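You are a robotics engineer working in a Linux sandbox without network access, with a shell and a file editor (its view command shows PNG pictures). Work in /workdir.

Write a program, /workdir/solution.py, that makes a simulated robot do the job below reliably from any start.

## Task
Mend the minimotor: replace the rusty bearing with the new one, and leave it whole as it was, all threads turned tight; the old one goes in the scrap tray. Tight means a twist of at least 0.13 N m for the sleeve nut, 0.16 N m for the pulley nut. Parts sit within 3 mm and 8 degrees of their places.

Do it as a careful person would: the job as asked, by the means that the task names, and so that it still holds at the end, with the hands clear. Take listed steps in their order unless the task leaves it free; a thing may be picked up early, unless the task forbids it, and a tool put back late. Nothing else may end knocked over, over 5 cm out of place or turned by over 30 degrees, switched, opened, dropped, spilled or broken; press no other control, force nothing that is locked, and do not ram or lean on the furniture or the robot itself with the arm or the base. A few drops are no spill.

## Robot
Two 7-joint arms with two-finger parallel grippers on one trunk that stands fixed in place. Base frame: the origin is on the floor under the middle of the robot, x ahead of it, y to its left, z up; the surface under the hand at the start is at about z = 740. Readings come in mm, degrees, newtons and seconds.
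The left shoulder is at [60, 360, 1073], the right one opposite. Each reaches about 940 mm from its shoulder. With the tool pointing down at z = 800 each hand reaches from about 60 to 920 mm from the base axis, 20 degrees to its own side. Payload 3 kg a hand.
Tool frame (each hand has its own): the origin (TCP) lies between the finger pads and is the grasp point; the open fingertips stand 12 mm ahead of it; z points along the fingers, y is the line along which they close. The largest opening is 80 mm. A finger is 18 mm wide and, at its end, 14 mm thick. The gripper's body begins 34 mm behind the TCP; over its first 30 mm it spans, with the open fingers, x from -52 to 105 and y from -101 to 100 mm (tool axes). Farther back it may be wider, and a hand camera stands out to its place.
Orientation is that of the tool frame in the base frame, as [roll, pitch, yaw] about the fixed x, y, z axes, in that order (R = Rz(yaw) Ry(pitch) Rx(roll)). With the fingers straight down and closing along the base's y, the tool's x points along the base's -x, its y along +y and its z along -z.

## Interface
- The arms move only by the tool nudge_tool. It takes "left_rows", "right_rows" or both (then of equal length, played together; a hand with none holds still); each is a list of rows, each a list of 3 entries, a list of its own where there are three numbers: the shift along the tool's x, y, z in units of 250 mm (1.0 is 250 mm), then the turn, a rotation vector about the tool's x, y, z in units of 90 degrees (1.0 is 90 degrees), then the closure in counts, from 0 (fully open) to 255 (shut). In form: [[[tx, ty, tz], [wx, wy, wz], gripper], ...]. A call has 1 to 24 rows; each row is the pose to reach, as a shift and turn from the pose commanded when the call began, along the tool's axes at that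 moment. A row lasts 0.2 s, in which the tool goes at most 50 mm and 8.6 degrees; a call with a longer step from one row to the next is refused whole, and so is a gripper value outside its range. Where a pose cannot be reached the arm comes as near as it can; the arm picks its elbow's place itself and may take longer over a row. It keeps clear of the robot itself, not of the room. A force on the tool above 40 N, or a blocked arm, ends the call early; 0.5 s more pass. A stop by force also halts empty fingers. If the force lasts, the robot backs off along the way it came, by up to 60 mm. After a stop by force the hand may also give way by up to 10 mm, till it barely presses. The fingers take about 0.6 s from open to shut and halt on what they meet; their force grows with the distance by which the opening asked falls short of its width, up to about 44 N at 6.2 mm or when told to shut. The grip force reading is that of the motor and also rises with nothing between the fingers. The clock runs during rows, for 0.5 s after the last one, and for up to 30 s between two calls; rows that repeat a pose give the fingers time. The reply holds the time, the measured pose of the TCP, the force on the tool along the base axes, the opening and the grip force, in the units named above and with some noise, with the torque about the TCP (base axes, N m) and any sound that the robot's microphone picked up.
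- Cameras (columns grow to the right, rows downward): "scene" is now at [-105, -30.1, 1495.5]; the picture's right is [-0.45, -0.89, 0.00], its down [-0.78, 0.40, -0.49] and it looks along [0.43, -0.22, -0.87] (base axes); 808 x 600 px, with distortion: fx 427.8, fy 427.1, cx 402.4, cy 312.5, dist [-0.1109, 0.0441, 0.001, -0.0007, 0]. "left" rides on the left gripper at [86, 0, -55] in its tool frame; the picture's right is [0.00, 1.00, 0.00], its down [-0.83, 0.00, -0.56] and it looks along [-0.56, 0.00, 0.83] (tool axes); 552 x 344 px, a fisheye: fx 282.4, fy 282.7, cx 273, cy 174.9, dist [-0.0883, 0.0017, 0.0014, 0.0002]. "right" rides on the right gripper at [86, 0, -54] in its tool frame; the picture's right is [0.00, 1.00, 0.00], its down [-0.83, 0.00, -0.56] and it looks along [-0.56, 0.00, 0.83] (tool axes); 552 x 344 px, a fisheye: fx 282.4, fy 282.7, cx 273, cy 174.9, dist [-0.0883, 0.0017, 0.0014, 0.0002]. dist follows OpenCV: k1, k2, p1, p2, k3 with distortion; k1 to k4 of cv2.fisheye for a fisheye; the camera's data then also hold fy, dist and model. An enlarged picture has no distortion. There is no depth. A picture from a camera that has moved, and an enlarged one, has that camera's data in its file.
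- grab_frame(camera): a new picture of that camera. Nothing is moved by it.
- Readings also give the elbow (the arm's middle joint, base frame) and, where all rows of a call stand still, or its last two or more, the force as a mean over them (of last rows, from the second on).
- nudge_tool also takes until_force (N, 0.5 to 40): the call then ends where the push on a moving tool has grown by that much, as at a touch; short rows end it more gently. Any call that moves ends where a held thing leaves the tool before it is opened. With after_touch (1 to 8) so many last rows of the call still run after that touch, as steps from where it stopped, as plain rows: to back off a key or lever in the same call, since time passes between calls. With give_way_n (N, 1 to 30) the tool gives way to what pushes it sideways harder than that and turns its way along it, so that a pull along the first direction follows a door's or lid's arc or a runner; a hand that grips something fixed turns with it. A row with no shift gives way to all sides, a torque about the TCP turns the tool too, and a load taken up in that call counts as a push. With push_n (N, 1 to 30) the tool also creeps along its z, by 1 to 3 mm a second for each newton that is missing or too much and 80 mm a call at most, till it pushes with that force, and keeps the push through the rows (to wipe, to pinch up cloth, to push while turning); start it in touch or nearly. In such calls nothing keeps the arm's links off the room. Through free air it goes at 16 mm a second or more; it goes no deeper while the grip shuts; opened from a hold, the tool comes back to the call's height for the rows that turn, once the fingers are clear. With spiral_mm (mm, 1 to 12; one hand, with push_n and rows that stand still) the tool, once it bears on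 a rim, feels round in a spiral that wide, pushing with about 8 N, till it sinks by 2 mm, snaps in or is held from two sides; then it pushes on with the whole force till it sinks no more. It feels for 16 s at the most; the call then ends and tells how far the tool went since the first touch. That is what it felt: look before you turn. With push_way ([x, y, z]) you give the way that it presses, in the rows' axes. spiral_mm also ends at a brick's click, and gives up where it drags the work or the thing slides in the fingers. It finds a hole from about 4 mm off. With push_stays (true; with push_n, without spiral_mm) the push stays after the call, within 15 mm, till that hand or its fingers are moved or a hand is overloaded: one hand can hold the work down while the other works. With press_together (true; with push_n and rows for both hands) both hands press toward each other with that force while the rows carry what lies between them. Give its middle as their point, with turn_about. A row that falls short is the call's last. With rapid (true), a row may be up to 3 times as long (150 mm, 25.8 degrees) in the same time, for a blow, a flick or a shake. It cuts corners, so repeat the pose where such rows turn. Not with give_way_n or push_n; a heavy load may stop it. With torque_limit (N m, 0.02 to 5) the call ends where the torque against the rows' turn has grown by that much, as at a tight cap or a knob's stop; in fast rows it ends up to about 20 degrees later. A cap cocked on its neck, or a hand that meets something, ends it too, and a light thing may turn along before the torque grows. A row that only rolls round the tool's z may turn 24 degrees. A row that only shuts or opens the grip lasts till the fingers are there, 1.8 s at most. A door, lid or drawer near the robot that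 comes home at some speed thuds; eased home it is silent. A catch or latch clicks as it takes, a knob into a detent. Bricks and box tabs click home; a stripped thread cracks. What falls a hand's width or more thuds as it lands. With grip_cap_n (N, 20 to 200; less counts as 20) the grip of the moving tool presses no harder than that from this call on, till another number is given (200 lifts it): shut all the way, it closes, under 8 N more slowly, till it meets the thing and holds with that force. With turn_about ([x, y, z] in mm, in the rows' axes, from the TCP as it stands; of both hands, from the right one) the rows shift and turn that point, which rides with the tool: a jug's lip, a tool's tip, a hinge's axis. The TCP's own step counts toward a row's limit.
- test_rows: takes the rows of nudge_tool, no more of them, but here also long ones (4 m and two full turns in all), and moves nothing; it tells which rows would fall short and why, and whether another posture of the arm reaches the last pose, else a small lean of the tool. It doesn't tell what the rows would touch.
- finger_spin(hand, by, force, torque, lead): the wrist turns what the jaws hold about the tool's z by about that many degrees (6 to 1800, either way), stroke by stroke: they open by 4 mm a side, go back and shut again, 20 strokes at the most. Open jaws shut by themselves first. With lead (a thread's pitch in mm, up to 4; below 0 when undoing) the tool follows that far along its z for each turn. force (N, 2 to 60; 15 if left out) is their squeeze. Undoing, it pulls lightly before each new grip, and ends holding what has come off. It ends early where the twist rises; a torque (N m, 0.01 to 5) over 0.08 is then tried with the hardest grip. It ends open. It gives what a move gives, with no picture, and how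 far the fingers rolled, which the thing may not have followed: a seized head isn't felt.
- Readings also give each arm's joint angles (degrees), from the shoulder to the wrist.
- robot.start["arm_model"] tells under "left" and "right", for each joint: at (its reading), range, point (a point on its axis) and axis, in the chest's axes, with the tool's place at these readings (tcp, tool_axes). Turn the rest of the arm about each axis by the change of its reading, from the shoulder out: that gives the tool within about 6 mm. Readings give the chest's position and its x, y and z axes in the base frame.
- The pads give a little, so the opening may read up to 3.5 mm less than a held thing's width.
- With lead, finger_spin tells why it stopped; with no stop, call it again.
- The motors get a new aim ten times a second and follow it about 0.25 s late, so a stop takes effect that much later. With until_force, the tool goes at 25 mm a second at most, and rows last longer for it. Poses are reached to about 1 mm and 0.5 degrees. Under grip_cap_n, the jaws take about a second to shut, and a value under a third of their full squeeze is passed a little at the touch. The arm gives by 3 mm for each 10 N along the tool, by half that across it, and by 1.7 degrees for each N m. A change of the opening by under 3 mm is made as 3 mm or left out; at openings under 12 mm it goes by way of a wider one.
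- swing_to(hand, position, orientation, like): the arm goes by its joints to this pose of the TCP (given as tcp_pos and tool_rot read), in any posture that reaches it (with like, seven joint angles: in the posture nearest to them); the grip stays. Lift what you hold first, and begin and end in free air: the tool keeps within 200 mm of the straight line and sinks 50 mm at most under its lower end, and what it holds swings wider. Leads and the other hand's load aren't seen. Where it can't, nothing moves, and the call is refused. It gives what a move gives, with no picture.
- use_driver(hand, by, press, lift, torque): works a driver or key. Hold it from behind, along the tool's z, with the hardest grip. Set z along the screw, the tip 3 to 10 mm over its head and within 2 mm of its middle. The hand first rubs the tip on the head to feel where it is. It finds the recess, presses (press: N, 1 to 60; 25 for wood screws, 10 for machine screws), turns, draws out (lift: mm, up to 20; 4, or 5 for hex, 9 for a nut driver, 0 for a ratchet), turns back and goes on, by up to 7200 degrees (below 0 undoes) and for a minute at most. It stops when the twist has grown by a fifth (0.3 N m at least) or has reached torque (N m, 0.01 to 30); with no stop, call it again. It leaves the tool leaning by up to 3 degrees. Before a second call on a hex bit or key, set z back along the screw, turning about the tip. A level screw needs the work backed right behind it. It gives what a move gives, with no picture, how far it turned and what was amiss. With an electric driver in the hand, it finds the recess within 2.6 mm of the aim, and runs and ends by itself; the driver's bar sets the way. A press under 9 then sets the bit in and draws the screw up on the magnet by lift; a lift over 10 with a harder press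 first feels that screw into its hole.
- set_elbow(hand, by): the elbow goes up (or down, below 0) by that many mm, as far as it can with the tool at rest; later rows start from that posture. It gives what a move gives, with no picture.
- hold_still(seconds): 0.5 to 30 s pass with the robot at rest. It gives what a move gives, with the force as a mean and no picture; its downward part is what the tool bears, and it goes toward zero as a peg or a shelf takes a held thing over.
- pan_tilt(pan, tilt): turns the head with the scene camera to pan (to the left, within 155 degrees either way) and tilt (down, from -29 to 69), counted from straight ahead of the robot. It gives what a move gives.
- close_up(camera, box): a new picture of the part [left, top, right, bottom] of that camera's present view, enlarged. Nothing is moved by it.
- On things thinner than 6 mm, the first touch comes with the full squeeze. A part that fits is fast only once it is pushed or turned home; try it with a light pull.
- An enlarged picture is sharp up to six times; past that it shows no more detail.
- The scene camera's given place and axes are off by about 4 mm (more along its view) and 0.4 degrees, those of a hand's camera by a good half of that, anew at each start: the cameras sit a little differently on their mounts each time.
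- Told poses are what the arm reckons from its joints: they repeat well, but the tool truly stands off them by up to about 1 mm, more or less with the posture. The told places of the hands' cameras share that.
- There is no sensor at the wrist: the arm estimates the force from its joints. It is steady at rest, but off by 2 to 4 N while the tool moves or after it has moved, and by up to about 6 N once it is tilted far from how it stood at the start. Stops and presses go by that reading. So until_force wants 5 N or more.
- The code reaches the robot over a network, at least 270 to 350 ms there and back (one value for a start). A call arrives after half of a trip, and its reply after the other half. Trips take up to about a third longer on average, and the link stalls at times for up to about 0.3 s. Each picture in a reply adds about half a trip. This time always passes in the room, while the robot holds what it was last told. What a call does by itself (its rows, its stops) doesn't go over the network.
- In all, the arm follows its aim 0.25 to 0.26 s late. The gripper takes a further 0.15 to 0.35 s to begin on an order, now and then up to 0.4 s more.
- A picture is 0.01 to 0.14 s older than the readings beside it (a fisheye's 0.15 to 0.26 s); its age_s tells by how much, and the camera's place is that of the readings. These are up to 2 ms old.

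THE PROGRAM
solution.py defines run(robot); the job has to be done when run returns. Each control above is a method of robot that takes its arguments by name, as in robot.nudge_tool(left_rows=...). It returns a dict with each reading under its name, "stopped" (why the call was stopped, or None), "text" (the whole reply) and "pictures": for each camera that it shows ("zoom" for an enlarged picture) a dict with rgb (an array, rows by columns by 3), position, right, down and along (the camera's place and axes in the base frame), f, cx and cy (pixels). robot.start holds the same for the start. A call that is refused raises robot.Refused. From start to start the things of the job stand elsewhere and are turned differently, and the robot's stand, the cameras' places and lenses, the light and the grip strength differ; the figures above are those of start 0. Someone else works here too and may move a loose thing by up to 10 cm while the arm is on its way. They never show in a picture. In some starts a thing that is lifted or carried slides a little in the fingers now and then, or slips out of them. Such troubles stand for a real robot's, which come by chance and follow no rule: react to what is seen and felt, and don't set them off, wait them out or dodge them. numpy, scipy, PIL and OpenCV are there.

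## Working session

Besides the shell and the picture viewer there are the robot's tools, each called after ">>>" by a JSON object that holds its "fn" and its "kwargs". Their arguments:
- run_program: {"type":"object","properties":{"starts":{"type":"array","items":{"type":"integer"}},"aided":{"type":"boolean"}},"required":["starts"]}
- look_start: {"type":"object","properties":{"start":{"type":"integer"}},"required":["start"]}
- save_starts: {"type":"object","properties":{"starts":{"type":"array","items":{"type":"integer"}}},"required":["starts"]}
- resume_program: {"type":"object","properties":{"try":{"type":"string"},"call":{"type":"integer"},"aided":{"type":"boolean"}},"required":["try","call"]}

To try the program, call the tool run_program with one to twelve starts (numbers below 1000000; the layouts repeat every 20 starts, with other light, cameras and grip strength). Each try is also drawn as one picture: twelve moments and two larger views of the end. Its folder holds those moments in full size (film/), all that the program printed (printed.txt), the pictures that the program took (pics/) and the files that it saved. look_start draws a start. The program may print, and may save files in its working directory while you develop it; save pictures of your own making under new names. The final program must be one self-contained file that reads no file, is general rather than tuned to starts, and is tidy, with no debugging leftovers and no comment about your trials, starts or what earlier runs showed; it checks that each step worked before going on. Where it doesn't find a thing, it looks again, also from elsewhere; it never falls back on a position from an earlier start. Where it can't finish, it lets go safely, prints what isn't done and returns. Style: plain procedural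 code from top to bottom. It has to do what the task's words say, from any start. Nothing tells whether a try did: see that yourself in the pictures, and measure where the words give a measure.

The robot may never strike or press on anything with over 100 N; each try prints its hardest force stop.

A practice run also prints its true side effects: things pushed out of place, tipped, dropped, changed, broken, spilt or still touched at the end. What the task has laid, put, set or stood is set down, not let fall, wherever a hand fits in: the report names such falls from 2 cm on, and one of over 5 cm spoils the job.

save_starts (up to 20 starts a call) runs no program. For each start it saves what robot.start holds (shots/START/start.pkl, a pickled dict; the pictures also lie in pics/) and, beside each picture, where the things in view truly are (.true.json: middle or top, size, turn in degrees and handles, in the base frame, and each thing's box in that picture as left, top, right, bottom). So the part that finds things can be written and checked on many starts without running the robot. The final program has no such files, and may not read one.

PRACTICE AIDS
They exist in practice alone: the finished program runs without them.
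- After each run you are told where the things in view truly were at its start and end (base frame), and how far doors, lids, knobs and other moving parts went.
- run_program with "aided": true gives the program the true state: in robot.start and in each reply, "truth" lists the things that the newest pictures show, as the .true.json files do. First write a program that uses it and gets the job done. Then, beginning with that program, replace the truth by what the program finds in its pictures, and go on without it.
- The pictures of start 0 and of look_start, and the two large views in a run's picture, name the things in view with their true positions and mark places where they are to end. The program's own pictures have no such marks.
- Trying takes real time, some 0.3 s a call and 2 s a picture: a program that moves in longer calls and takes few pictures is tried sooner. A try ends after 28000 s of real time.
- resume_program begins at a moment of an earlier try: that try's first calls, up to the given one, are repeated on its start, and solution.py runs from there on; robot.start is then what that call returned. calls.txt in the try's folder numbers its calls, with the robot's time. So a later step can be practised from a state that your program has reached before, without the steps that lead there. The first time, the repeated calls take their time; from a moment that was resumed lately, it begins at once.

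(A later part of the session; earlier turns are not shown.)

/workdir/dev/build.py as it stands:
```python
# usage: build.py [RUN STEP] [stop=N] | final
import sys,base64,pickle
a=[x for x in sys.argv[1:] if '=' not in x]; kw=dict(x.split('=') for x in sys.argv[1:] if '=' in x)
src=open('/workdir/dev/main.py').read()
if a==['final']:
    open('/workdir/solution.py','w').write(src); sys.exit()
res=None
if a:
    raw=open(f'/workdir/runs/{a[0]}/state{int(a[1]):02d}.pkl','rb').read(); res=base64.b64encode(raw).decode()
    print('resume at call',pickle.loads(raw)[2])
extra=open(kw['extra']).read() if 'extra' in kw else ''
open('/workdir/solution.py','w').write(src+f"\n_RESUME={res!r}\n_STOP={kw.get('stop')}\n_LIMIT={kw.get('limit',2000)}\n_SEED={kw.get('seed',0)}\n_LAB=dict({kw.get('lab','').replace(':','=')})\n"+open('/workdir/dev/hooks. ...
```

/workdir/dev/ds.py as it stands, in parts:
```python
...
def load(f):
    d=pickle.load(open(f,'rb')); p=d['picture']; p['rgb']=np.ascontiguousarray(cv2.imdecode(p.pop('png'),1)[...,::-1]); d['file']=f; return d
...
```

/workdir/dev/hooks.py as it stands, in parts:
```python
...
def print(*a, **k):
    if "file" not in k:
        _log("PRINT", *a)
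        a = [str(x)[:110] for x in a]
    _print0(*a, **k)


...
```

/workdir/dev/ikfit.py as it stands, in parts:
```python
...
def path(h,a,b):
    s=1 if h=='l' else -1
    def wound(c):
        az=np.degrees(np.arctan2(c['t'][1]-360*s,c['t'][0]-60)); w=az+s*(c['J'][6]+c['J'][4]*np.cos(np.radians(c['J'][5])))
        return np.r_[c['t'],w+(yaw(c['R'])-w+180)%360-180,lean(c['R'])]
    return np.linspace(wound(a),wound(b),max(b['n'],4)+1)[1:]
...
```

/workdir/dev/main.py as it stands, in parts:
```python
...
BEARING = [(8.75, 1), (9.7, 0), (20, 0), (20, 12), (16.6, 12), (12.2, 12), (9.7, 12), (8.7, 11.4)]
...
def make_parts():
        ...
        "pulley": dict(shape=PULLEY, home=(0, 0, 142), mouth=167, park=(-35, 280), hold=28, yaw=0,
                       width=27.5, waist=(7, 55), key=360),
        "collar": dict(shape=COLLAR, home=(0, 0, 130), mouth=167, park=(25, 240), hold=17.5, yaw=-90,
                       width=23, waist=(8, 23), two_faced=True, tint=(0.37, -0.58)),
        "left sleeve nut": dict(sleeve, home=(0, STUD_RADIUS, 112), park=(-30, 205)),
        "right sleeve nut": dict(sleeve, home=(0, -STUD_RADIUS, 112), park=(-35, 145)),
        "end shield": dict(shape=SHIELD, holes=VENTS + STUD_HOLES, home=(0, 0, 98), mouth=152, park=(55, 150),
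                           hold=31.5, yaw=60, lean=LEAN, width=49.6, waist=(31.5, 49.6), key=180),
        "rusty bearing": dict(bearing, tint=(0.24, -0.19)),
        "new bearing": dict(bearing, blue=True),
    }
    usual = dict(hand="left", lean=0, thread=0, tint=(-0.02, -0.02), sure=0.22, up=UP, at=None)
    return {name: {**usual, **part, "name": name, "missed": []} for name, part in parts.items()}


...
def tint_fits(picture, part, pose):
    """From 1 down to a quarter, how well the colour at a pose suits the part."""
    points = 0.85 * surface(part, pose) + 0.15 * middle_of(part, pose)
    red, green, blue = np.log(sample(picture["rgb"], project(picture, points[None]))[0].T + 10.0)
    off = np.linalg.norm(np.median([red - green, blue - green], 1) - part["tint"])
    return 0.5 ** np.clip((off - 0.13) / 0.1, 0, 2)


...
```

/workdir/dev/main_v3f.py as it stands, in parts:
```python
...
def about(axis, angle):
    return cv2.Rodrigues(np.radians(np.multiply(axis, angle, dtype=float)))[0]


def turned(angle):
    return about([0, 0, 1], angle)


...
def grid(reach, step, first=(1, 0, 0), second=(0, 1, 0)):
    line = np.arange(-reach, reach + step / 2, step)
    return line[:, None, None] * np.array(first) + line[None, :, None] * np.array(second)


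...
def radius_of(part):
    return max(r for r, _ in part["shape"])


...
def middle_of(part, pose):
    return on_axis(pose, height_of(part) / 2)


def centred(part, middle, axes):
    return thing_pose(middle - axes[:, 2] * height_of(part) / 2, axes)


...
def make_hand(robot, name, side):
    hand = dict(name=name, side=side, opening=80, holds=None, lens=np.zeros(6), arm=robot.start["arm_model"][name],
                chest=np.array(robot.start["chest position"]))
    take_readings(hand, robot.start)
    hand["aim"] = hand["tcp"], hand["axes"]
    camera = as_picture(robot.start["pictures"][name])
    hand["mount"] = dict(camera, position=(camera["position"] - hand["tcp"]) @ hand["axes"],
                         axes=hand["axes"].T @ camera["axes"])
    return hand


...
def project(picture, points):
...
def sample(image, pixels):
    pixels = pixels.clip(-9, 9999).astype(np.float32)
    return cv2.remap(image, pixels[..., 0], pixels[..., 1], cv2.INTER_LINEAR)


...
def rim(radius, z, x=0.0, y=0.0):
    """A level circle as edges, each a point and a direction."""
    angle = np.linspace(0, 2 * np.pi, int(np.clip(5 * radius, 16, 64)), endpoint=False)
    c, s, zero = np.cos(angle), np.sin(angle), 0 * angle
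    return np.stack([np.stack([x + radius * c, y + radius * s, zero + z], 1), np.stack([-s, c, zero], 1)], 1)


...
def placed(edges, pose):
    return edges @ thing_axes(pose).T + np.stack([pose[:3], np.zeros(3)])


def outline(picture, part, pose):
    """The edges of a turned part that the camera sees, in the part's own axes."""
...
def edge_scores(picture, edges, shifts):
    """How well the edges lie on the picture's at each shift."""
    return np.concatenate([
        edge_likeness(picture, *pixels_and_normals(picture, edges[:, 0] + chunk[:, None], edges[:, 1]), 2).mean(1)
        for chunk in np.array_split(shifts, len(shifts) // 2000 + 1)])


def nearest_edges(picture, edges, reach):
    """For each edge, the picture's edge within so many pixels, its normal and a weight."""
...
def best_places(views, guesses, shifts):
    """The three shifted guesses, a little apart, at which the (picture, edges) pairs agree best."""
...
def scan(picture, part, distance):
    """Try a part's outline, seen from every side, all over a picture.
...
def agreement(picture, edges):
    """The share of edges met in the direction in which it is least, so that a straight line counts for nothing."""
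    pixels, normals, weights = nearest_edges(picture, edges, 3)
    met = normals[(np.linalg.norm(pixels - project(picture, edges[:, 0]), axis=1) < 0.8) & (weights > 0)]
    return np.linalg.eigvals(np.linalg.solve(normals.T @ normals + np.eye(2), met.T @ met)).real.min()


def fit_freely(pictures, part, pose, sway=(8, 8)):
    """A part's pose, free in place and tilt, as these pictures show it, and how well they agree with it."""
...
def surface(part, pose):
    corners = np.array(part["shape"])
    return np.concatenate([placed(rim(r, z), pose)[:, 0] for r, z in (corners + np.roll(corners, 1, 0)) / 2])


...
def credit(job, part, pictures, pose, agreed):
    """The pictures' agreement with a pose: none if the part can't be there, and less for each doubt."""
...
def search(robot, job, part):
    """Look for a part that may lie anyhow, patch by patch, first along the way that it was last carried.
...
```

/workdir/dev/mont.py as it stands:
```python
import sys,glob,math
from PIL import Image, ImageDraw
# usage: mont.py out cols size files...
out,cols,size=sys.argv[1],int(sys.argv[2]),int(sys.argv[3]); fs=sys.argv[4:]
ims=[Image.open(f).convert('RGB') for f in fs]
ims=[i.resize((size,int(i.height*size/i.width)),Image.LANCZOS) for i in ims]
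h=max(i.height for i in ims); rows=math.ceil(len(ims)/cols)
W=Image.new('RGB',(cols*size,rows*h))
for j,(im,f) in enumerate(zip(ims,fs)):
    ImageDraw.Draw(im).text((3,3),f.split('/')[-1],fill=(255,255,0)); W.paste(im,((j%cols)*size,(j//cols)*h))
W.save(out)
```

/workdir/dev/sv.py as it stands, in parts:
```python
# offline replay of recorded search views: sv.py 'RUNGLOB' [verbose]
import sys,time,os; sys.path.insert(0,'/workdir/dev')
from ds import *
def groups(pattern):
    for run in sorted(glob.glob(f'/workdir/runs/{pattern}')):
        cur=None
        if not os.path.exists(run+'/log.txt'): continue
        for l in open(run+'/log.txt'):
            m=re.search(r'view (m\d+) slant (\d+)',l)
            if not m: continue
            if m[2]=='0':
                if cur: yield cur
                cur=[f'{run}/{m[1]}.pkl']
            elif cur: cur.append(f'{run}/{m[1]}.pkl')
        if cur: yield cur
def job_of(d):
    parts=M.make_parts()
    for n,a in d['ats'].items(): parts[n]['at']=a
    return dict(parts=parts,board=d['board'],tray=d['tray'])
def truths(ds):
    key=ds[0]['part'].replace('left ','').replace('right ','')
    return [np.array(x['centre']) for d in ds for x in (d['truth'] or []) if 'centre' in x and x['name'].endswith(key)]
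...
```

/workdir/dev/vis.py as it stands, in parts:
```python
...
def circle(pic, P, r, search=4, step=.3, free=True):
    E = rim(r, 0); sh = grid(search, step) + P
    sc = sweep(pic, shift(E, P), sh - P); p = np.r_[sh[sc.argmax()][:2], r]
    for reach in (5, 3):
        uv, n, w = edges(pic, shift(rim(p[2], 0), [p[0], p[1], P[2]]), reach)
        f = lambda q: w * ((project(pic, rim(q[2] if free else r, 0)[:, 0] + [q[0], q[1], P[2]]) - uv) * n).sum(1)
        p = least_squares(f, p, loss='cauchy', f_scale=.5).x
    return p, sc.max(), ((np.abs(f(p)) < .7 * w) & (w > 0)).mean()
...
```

```bash
cd /workdir && cat > /tmp/tint3.py <<'E'
import sys; sys.path.insert(0,'/workdir/dev')
from sv import *
rows=[]
for run in sorted(glob.glob('/workdir/runs/03[0-9]_*')):
    if not os.path.exists(run+'/log.txt'): continue
    first=second=None
    for l in open(run+'/log.txt'):
        m=re.search(r'view (m\d+) slant (\d+)',l)
        if m:
            if m[2]=='0': first=m[1]
            else: second=m[1]
        m=re.search(r'SIGHTING s\d+ ([a-z ]+) credit ([\d.]+) pose \[([^\]]*)\]',l)
        if m and first and second:
            try: ds=[load(f'{run}/{x}.pkl') for x in (first,second)]
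            except Exception: continue
            pose=np.array(m[3].split(),float)
            if len(pose)!=6: continue
            job=job_of(ds[0]); part=job['parts'][m[1]]
            T=truths(ds)
            if not any(d['truth'] is not None for d in ds): continue
            err=min([np.linalg.norm(c-M.middle_of(part,pose)) for c in T],default=99)
            old=[];new=[]
            R=M.radius_of(part); zs=[z for r,z in part['shape'] if r==R]
            for d in ds:
                p=d['picture']
                pts = 0.85 * M.surface(part, pose) + 0.15 * M.middle_of(part, pose)
                r,g,b=np.log(M.sample(p["rgb"], M.project(p, pts[None]))[0].T + 10.0)
                old.append(np.median([r-g,b-g],1))
                pts=np.concatenate([M.placed(M.rim(R-1.7,z),pose)[:,0] for z in np.linspace(min(zs)+1,max(zs)-1,3)])
                r,g,b=np.log(M.sample(p["rgb"], M.project(p, pts[None]))[0].T + 10.0)
                new.append(np.median([r-g,b-g],1))
            rows.append((m[1].replace('left ','').replace('right ',''),err,float(m[2]),old,new,run[-12:],second,pose[4]))
import pickle; pickle.dump(rows,open('/tmp/tint3.pkl','wb'))
E
timeout 560 python3 /tmp/tint3.py; cat > /tmp/tint4.py <<'E'
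import pickle,numpy as np
rows=pickle.load(open('/tmp/tint3.pkl','rb'))
OLD={'pulley nut':(0.2,-0.76),'collar':(0.37,-0.58),'rusty bearing':(0.24,-0.19)}
f=lambda ts,t:max(0.5**np.clip((np.linalg.norm(x-t)-0.13)/0.1,0,2) for x in ts)
for n in sorted({r[0] for r in rows}):
    T=[r for r in rows if r[0]==n and r[1]<4]; F=[r for r in rows if r[0]==n and r[1]>12]
    c=np.median([x for r in T for x in r[4]],0); o=OLD.get(n,(-0.02,-0.02))
    print(n,len(T),len(F),'new centre',c.round(2))
    for nm,k,t in (('old',3,o),('new',4,c)):
        a=np.array([f(r[k],t) for r in T]); b=np.array([f(r[k],t) for r in F])
        cr=np.array([r[2]/f(r[3],o)*f(r[k],t) for r in F])
        print('  ',nm,'true min/5%/mean',a.min().round(2),np.percentile(a,5).round(2),a.mean().round(2),'false mean',b.mean().round(2),'false credits top',np.sort(cr)[-4:].round(2),(cr>0.16).sum())
E
python3 /tmp/tint4.py
```

```text
collar 48 40 new centre [ 0.39 -0.65]
   old true min/5%/mean 1.0 1.0 1.0 false mean 0.25 false credits top [0.23 0.24 0.24 0.28] 21
   new true min/5%/mean 1.0 1.0 1.0 false mean 0.25 false credits top [0.23 0.24 0.24 0.28] 21
end shield 34 36 new centre [-0.03  0.01]
   old true min/5%/mean 1.0 1.0 1.0 false mean 1.0 false credits top [0.17 0.17 0.19 0.2 ] 4
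   new true min/5%/mean 0.89 1.0 1.0 false mean 0.8 false credits top [0.12 0.12 0.13 0.16] 0
new bearing 94 127 new centre [-0.04 -0.03]
   old true min/5%/mean 0.69 1.0 1.0 false mean 0.78 false credits top [0.14 0.2  0.22 0.23] 3
   new true min/5%/mean 0.88 1.0 1.0 false mean 0.75 false credits top [0.13 0.14 0.22 0.23] 2
pulley 66 152 new centre [ 0.   -0.02]
   old true min/5%/mean 1.0 1.0 1.0 false mean 0.92 false credits top [0.17 0.18 0.18 0.18] 4
   new true min/5%/mean 0.4 1.0 0.99 false mean 0.86 false credits top [0.17 0.18 0.18 0.25] 4
pulley nut 71 47 new centre [ 0.21 -0.77]
   old true min/5%/mean 1.0 1.0 1.0 false mean 0.28 false credits top [0.21 0.23 0.23 0.28] 13
   new true min/5%/mean 1.0 1.0 1.0 false mean 0.27 false credits top [0.21 0.23 0.23 0.28] 13
rusty bearing 42 256 new centre [ 0.35 -0.26]
   old true min/5%/mean 0.57 0.83 0.97 false mean 0.7 false credits top [0.27 0.28 0.3  0.39] 19
   new true min/5%/mean 0.8 1.0 1.0 false mean 0.43 false credits top [0.23 0.24 0.26 0.3 ] 13
sleeve nut 187 625 new centre [-0.01 -0.03]
   old true min/5%/mean 1.0 1.0 1.0 false mean 0.85 false credits top [0.38 0.4  0.4  0.43] 60
   new true min/5%/mean 0.36 1.0 1.0 false mean 0.84 false credits top [0.38 0.4  0.4  0.43] 62
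```

```bash
cd /workdir && python3 - <<'E'
import re
s=open('dev/main.py').read()
s=s.replace('''    points = 0.85 * surface(part, pose) + 0.15 * middle_of(part, pose)
    red,''','''    points = 0.85 * surface(part, pose) + 0.15 * middle_of(part, pose)
    if part["shape"] is BEARING:
        points = placed(np.concatenate([rim(18.3, z) for z in (1, 6, 11)]), pose)[:, 0]     # the outer ring alone
    red,''')
s=s.replace('dict(bearing, tint=(0.24, -0.19))','dict(bearing, tint=(0.33, -0.25))')
open('dev/main.py','w').write(s)
E
python3 dev/story.py 039_start218 243 490 | cut -c1-900; echo; python3 dev/story.py 039_start209 1187 1310 | cut -c1-700; echo; python3 dev/story.py 039_start206 387 930 | cut -c1-900;  echo; python3 dev/story.py 039_start213 534 690 | cut -c1-900
```

```text
243 OUTCOME ok left sleeve nut 144s | 243 grip -0,-45,148,-30,0 w19 | unscrew | 268 down -35,145,35,-30,-0 | 
269 DROP right sleeve nut at [-10 11 222] | slip | 484 NOROOM | drag_out | 484 OUTCOME FAIL right sleeve nut from call 243 there is no room for the hand at the right sle | 485 grip 0,0,130,60,42 w50 | m108 sight met 0.33

1187 OUTCOME ok pulley 351s | 1188 grip 100,250,15,30,0 w27 | 1199 STOP stopped in row 5 (left hand): the held thing left the tool; the commanded pose is now | slip | s192 0.68 @95,260,7 t0/0 | 1210 grip 95,260,15,30,0 w27 | 
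1220 DROP pulley nut at [ 20 56 208] | slip | 1307 OUTCOME FAIL pulley nut from call 1187 the pulley nut isn't to be found | 1307 PRINT Stopped: the pulley nut isn't to be found. Not done: put back the pulley nut.

387 grip 0,-0,125,-60,42 w39 | 
399 DROP rusty bearing at [-22 -30 204] | slip | s086 0.41 @-23,-33,108 t12/54 | 446 NOROOM | drag_out | 594 grip -133,-23,21,0,0 w39 | m125 sight met 0.06 | s127 0.22 @-129,-32,20 t90/-1 | 607 grip -127,-32,20,0,0 w39 | m128 sight met 0.04 | 741 grip -129,35,20,0,0 w39 | m162 sight met 0.05 | 885 grip -134,37,21,0,0 w39 | m199 sight met 0.09 | s201 0.22 @-129,-29,20 t90/-0 | 923 grip -127,-29,20,0,0 w39 | m209 sight met 0.08 | 927 OUTCOME FAIL rusty bearing from call 387 the hand doesn't get at the rusty bearing

535 grip 55,150,32,60,42 w50 | 
545 DROP end shield at [ 21 57 222] | slip | s089 0.21 @90,173,16 t180/-124 | 598 NOROOM | drag_out | s093 0.31 @91,140,17 t179/-45 | 614 NOROOM | drag_out | s095 0.26 @124,132,16 t179/-130 | 630 NOROOM | drag_out | s105 0.22 @147,125,-0 t178/130 | 679 NOROOM | drag_out | 687 OUTCOME FAIL end shield from call 534 there is no room for the hand at the end shield | 687 PRINT Stopped: there is no room for the hand at the end shield. Not done: put back the end
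```

```bash
cd /workdir && python3 dev/lg.py 039_start218 269 484 2 | grep -E "view|SIGHTING|choose_grip|drag" | cut -c1-190 | head -24; python3 dev/lg.py 039_start218 440 484 2 | grep -E "SIGHTING|choose_grip|drag|< search" | cut -c1-190 | tail -5;  python3 dev/lg.py 039_start218 269 484 2 | grep -E "SIGHTING" | awk '{print $9,$4}' | sort -r | head -5
```

```text
275 603.9 view m047 slant 0 rel [-35.34 145.29 0.] [('sleeve nut', [475.0, 201.0, 773.0], 37.0, 'tilt', 0), ('sleeve nut', [482.0, 32.0, 878.0], 41.0, 'tilt', 79)]
278 608.5 view m048 slant 28 rel [-28.88 209.41 10.54] [('sleeve nut', [475.0, 201.0, 773.0], 37.0, 'tilt', 0), ('sleeve nut', [482.0, 32.0, 878.0], 41.0, 'tilt', 79)]
278 608.5 SIGHTING s048 right sleeve nut credit 0.00 pose [473.98 199.86 757. 0. 0. 0.] middle [473.98 199.86 773.] cpu 2.4
281 612.9 view m049 slant 28 rel [-38.3 45.24 0.35] [('sleeve nut', [475.0, 201.0, 773.0], 37.0, 'tilt', 0), ('sleeve nut', [482.0, 32.0, 878.0], 41.0, 'tilt', 79)]
281 612.9 SIGHTING s049 right sleeve nut credit 0.00 pose [464.05 41.23 757. 0. 0. 0.] middle [464.05 41.23 773.] cpu 3.6
284 617.2 view m050 slant 0 rel [0. 0. 150.] [('sleeve nut', [475.0, 201.0, 773.0], 37.0, 'tilt', 0), ('sleeve nut', [482.0, 32.0, 878.0], 41.0, 'tilt', 79)]
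287 623.5 view m051 slant 28 rel [0.71 -87.22 147.41] [('sleeve nut', [475.0, 201.0, 773.0], 37.0, 'tilt', 0), ('sleeve nut', [482.0, 32.0, 878.0], 41.0, 'tilt', 79)]
287 623.5 SIGHTING s051 right sleeve nut credit 0.07 pose [502.49 -84.37 897.59 0. 0. 0.] middle [502.49 -84.37 913.59] cpu 2.7
291 633.1 view m052 slant 28 rel [28.2 13.42 150.24] [('sleeve nut', [475.0, 201.0, 773.0], 37.0, 'tilt', 0), ('sleeve nut', [482.0, 32.0, 878.0], 41.0, 'tilt', 79)]
291 633.1 SIGHTING s052 right sleeve nut credit 0.14 pose [530.48 7.6 884.37 0. 0. 0.] middle [530.48 7.6 900.37] cpu 4.2
295 642.1 view m053 slant 28 rel [-29.27 -14.84 147.9] [('sleeve nut', [475.0, 201.0, 773.0], 37.0, 'tilt', 0), ('sleeve nut', [482.0, 32.0, 878.0], 41.0, 'tilt', 79)]
295 642.1 SIGHTING s053 right sleeve nut credit 0.13 pose [476.34 -19.61 882.94 0. 0. 0.] middle [476.34 -19.61 898.94] cpu 5.8
298 649.5 view m054 slant 28 rel [18.46 25.39 149.2] [('sleeve nut', [475.0, 201.0, 773.0], 37.0, 'tilt', 0), ('sleeve nut', [482.0, 32.0, 878.0], 41.0, 'tilt', 79)]
298 649.5 SIGHTING s054 right sleeve nut credit 0.13 pose [521.98 19.11 879.31 -0. 0. 0.] middle [521.98 19.11 895.31] cpu 7.5
301 653.8 view m055 slant 0 rel [0. 0. 120.] [('sleeve nut', [475.0, 201.0, 773.0], 37.0, 'tilt', 0), ('sleeve nut', [482.0, 32.0, 878.0], 41.0, 'tilt', 79)]
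304 660.3 view m056 slant 28 rel [-0.81 0.19 107.27] [('sleeve nut', [475.0, 201.0, 773.0], 37.0, 'tilt', 0), ('sleeve nut', [482.0, 32.0, 878.0], 41.0, 'tilt', 79)]
304 660.3 SIGHTING s056 right sleeve nut credit 0.00 pose [501.76 -6.19 858.6 0. 0. 0.] middle [501.76 -6.19 874.6] cpu 3.3
307 665.8 view m057 slant 28 rel [-2.29 -103.96 127.85] [('sleeve nut', [475.0, 201.0, 773.0], 37.0, 'tilt', 0), ('sleeve nut', [482.0, 32.0, 878.0], 41.0, 'tilt', 79)]
307 665.8 SIGHTING s057 right sleeve nut credit 0.07 pose [499.33 -104.45 882.73 59.63 141.52 -74.21] middle [502.04 -114.03 870.21] cpu 4.8
310 672.3 view m058 slant 28 rel [-24.97 36.3 119.28] [('sleeve nut', [475.0, 201.0, 773.0], 37.0, 'tilt', 0), ('sleeve nut', [482.0, 32.0, 878.0], 41.0, 'tilt', 79)]
310 672.3 SIGHTING s058 right sleeve nut credit 0.13 pose [468.4 41.62 878.97 119.22 90.2 -59.15] middle [476.6 27.89 878.92] cpu 6.7
313 678.6 view m059 slant 28 rel [30.96 15.18 125.3] [('sleeve nut', [475.0, 201.0, 773.0], 37.0, 'tilt', 0), ('sleeve nut', [482.0, 32.0, 878.0], 41.0, 'tilt', 79)]
313 678.6 SIGHTING s059 right sleeve nut credit 0.09 pose [528.63 7.78 887.87 0. 0. 0.] middle [528.63 7.78 903.87] cpu 8.3
316 682.9 view m060 slant 0 rel [0. 0. 175.] [('sleeve nut', [475.0, 201.0, 773.0], 37.0, 'tilt', 0), ('sleeve nut', [482.0, 32.0, 878.0], 41.0, 'tilt', 79)]
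484 936.9 < search [746.85 -64.77 740. -179.49 0. 0.]
484 936.9 > choose_grip right sleeve nut
484 936.9 < choose_grip (None,None)
484 936.9 > drag_out right sleeve nut
484 936.9 ! drag_out Trouble there is no room for the hand at the right sleeve nut
0.18 s106
0.14 s102
0.14 s052
0.13 s058
0.13 s054
```

```bash
cd /workdir && python3 dev/mont.py view/a.png 3 480 runs/039_start218/m055.jpg runs/039_start218/s058_055.jpg runs/039_start218/s058_058.jpg; python3 - <<'E'
import sys; sys.path.insert(0,'/workdir/dev')
from sv import *
ds=[load(f'/workdir/runs/039_start218/{x}.pkl') for x in ('m055','m058')]
job=job_of(ds[0]); part=job['parts']['right sleeve nut']; pics=[d['picture'] for d in ds]
for t in (79,90):
  for h in (-59.15,-49,131,121):
    g=M.centred(part,np.array([482.,32,878]),M.turned(h)@M.about([0,1,0],t))
    for pl in M.best_places([(p,M.outline(p,part,g)) for p in pics],[g],M.grid(3,0.4)):
        pose,ag=M.fit_freely(pics,part,pl)
        print(t,h,pose.round(1),M.middle_of(part,pose).round(1),round(ag,2),round(M.credit(job,part,pics,pose,ag),2))
        break
E
```

```text
79 -59.15 [473.9  44.7 879.  -60.4  90.7 -60.6] [481.8  30.7 878.8] 0.14 0.11
79 -49 [473.4  45.1 879.  -48.4  88.1 -48.2] [484.1  33.2 879.5] 0.17 0.13
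79 131 [490.1  19.3 874.6 128.8  78.4 128.2] [480.4  31.6 877.8] 0.2 0.15
79 121 [489.1  18.5 874.9 125.1  79.  126.1] [479.9  31.2 878. ] 0.2 0.15
90 -59.15 [474.4  44.  879.1 -61.   96.7 -61. ] [482.1  30.1 877.2] 0.2 0
90 -49 [473.4  45.1 879.  -48.4  88.4 -48.3] [484.1  33.2 879.5] 0.17 0.13
90 131 [490.1  19.3 874.6 128.4  78.4 128.2] [480.4  31.6 877.8] 0.19 0.15
90 121 [487.8  17.2 875.3 123.   80.2 123.1] [479.2  30.4 878. ] 0.17 0.13
```

View /workdir/view/a.png

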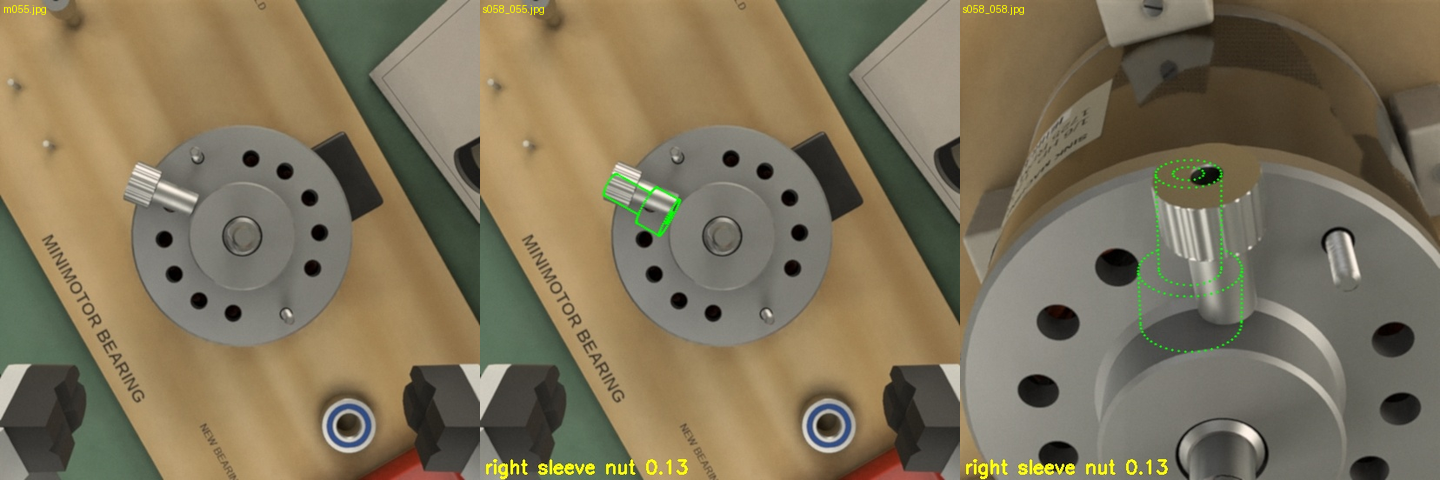

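```bash
cd /workdir && python3 - <<'E'
import sys; sys.path.insert(0,'/workdir/dev')
from sv import *
import cv2
ds=[load(f'/workdir/runs/039_start218/{x}.pkl') for x in ('m055','m058')]
job=job_of(ds[0]); part=job['parts']['right sleeve nut']; pics=[d['picture'] for d in ds]
best=[]
for h in range(110,150,4):
    g=M.centred(part,np.array([481.,32,878]),M.turned(h)@M.about([0,1,0],79))
    for pl in M.best_places([(p,M.outline(p,part,g)) for p in pics],[g],M.grid(4,0.4)):
        pose,ag=M.fit_freely(pics,part,pl)
        best.append((ag,pose))
ag,pose=max(best,key=lambda b:b[0]); print(ag,pose.round(1),[M.agreement(p,M.placed(M.outline(p,part,pose),pose)) for p in pics],M.credit(job,part,pics,pose,ag))
ims=[]
for p in pics:
    e=M.placed(M.outline(p,part,pose),pose); px=M.project(p,e[:,0]); c=px.mean(0).astype(int)
    r=int(np.ptp(px,axis=0).max()*0.7); im=p['rgb'][max(0,c[1]-r):c[1]+r,max(0,c[0]-r):c[0]+r]; k=500/im.shape[0]
    im=cv2.resize(im,None,fx=k,fy=k,interpolation=cv2.INTER_CUBIC).copy()
    q,n,w=M.nearest_edges(p,e,3); ok=(np.linalg.norm(q-px,axis=1)<0.8)&(w>0)
    for (u,v),o in zip(px,ok): cv2.circle(im,(int((u+.5-max(0,c[0]-r))*k),int((v+.5-max(0,c[1]-r))*k)),2,(0,255,0) if o else (255,0,0),-1)
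    ims.append(im[:500,:500]); print(p['rgb'].shape,p['f'])
cv2.imwrite('view/a.png',np.hstack(ims)[...,::-1])
E
```

```text
0.28226566059668656 [487.7  17.5 874.8 127.   78.8 125.4] [np.float64(0.46652630894862046), np.float64(0.08849019804813069)] 0.21391736896169955
(552, 552, 3) 488.3
(552, 552, 3) 1203.9
```

View /workdir/view/a.png

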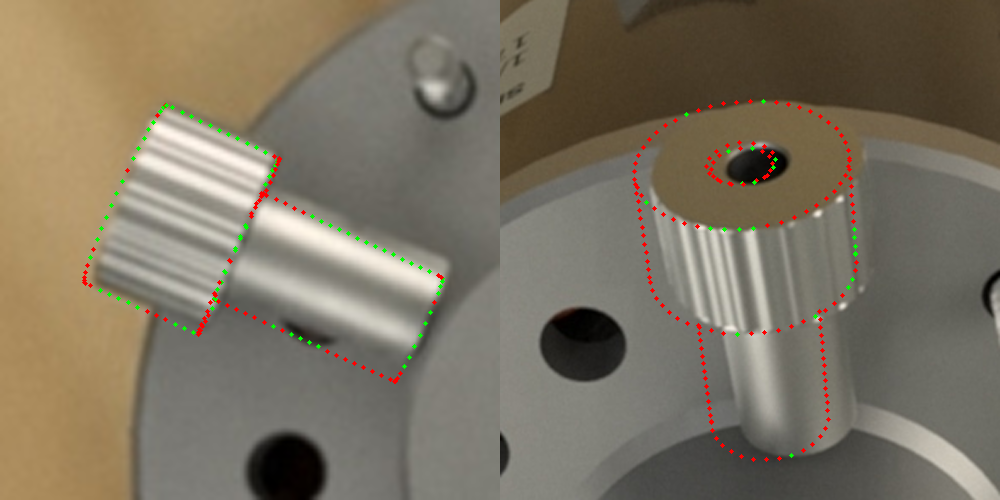

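```bash
cd /workdir && python3 - <<'E'
import sys; sys.path.insert(0,'/workdir/dev')
from sv import *
import cv2
ds=[load(f'/workdir/runs/039_start218/{x}.pkl') for x in ('m055','m058')]
job=job_of(ds[0]); part=job['parts']['right sleeve nut']; pics=[d['picture'] for d in ds]
res=[]
rng=np.random.default_rng(0)
for i in range(150):
    g=M.centred(part,np.array([480.,31.3,877.8])+rng.normal(0,1,3)*[1,1,.5],M.turned(rng.uniform(120,132))@M.about([0,1,0],79))
    pose,ag=M.fit_freely(pics,part,g)
    res.append((ag,pose))
res.sort(key=lambda r:-r[0])
for ag,pose in res[:5]: print(round(ag,2),pose.round(1),M.middle_of(part,pose).round(1),[round(M.agreement(p,M.placed(M.outline(p,part,pose),pose)),2) for p in pics],round(M.credit(job,part,pics,pose,ag),2),[M.edge_scores(p,M.placed(M.outline(p,part,pose),pose),np.zeros((1,3))).round(2) for p in pics])
print(np.round(sorted(r[0] for r in res),2)[::10])
# what the first picture alone yields
first=pics[0]
for poses in M.scan(first,part,np.linalg.norm(ds[0]['point']-first['position'])):
    fits=[M.fit_freely([first],part,p) for p in poses]
    if np.linalg.norm(M.middle_of(part,fits[0][0])[:2]-[480,31])<15:
        for p0,(p,a) in zip(poses,fits): print('  ',p0[3:].round(),M.middle_of(part,p).round(1),p[3:].round(),round(a,2))
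E
```

```text
0.26 [487.7  17.6 874.7 126.1  78.6 125.3] [478.6  30.4 877.8] [np.float64(0.42), np.float64(0.09)] 0.2 [array([0.33]), array([0.17])]
0.26 [487.6  17.5 874.7 125.2  78.6 125. ] [478.6  30.4 877.8] [np.float64(0.42), np.float64(0.09)] 0.19 [array([0.33]), array([0.17])]
0.25 [487.7  17.6 874.7 126.1  78.6 125.2] [478.6  30.4 877.9] [np.float64(0.41), np.float64(0.09)] 0.19 [array([0.33]), array([0.17])]
0.25 [487.7  17.6 874.6 125.8  78.5 125.2] [478.6  30.4 877.8] [np.float64(0.41), np.float64(0.09)] 0.19 [array([0.33]), array([0.17])]
0.25 [487.7  17.5 874.7 124.7  78.6 125.3] [478.6  30.3 877.8] [np.float64(0.42), np.float64(0.07)] 0.19 [array([0.33]), array([0.17])]
[0.07 0.15 0.18 0.18 0.18 0.18 0.18 0.18 0.18 0.19 0.19 0.19 0.2  0.2  0.2 ]
   [-47.  79. 135.] [478.9  31.  876. ] [-53.  78. 128.] 0.26
   [119. 175. -60.] [483.8  28.2 872.7] [129. 176. -56.] 0.16
   [119.  86. -60.] [476.5  27.9 878.5] [118.  89. -60.] 0.22
   [  34.   94. -135.] [486.7  35.3 873.2] [  28.   91. -142.] 0.13
   [  44.   19. -105.] [483.   27.2 875.3] [  44.   23. -109.] 0.17
```

```bash
cd /workdir && cp dev/main.py dev/main_v3g.py && python3 dev/build.py final && cmp solution.py dev/main.py && awk 'length>120' solution.py | wc -l && python3 -c "
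import ast;ast.parse(open('solution.py').read())"
```

```text
0
```

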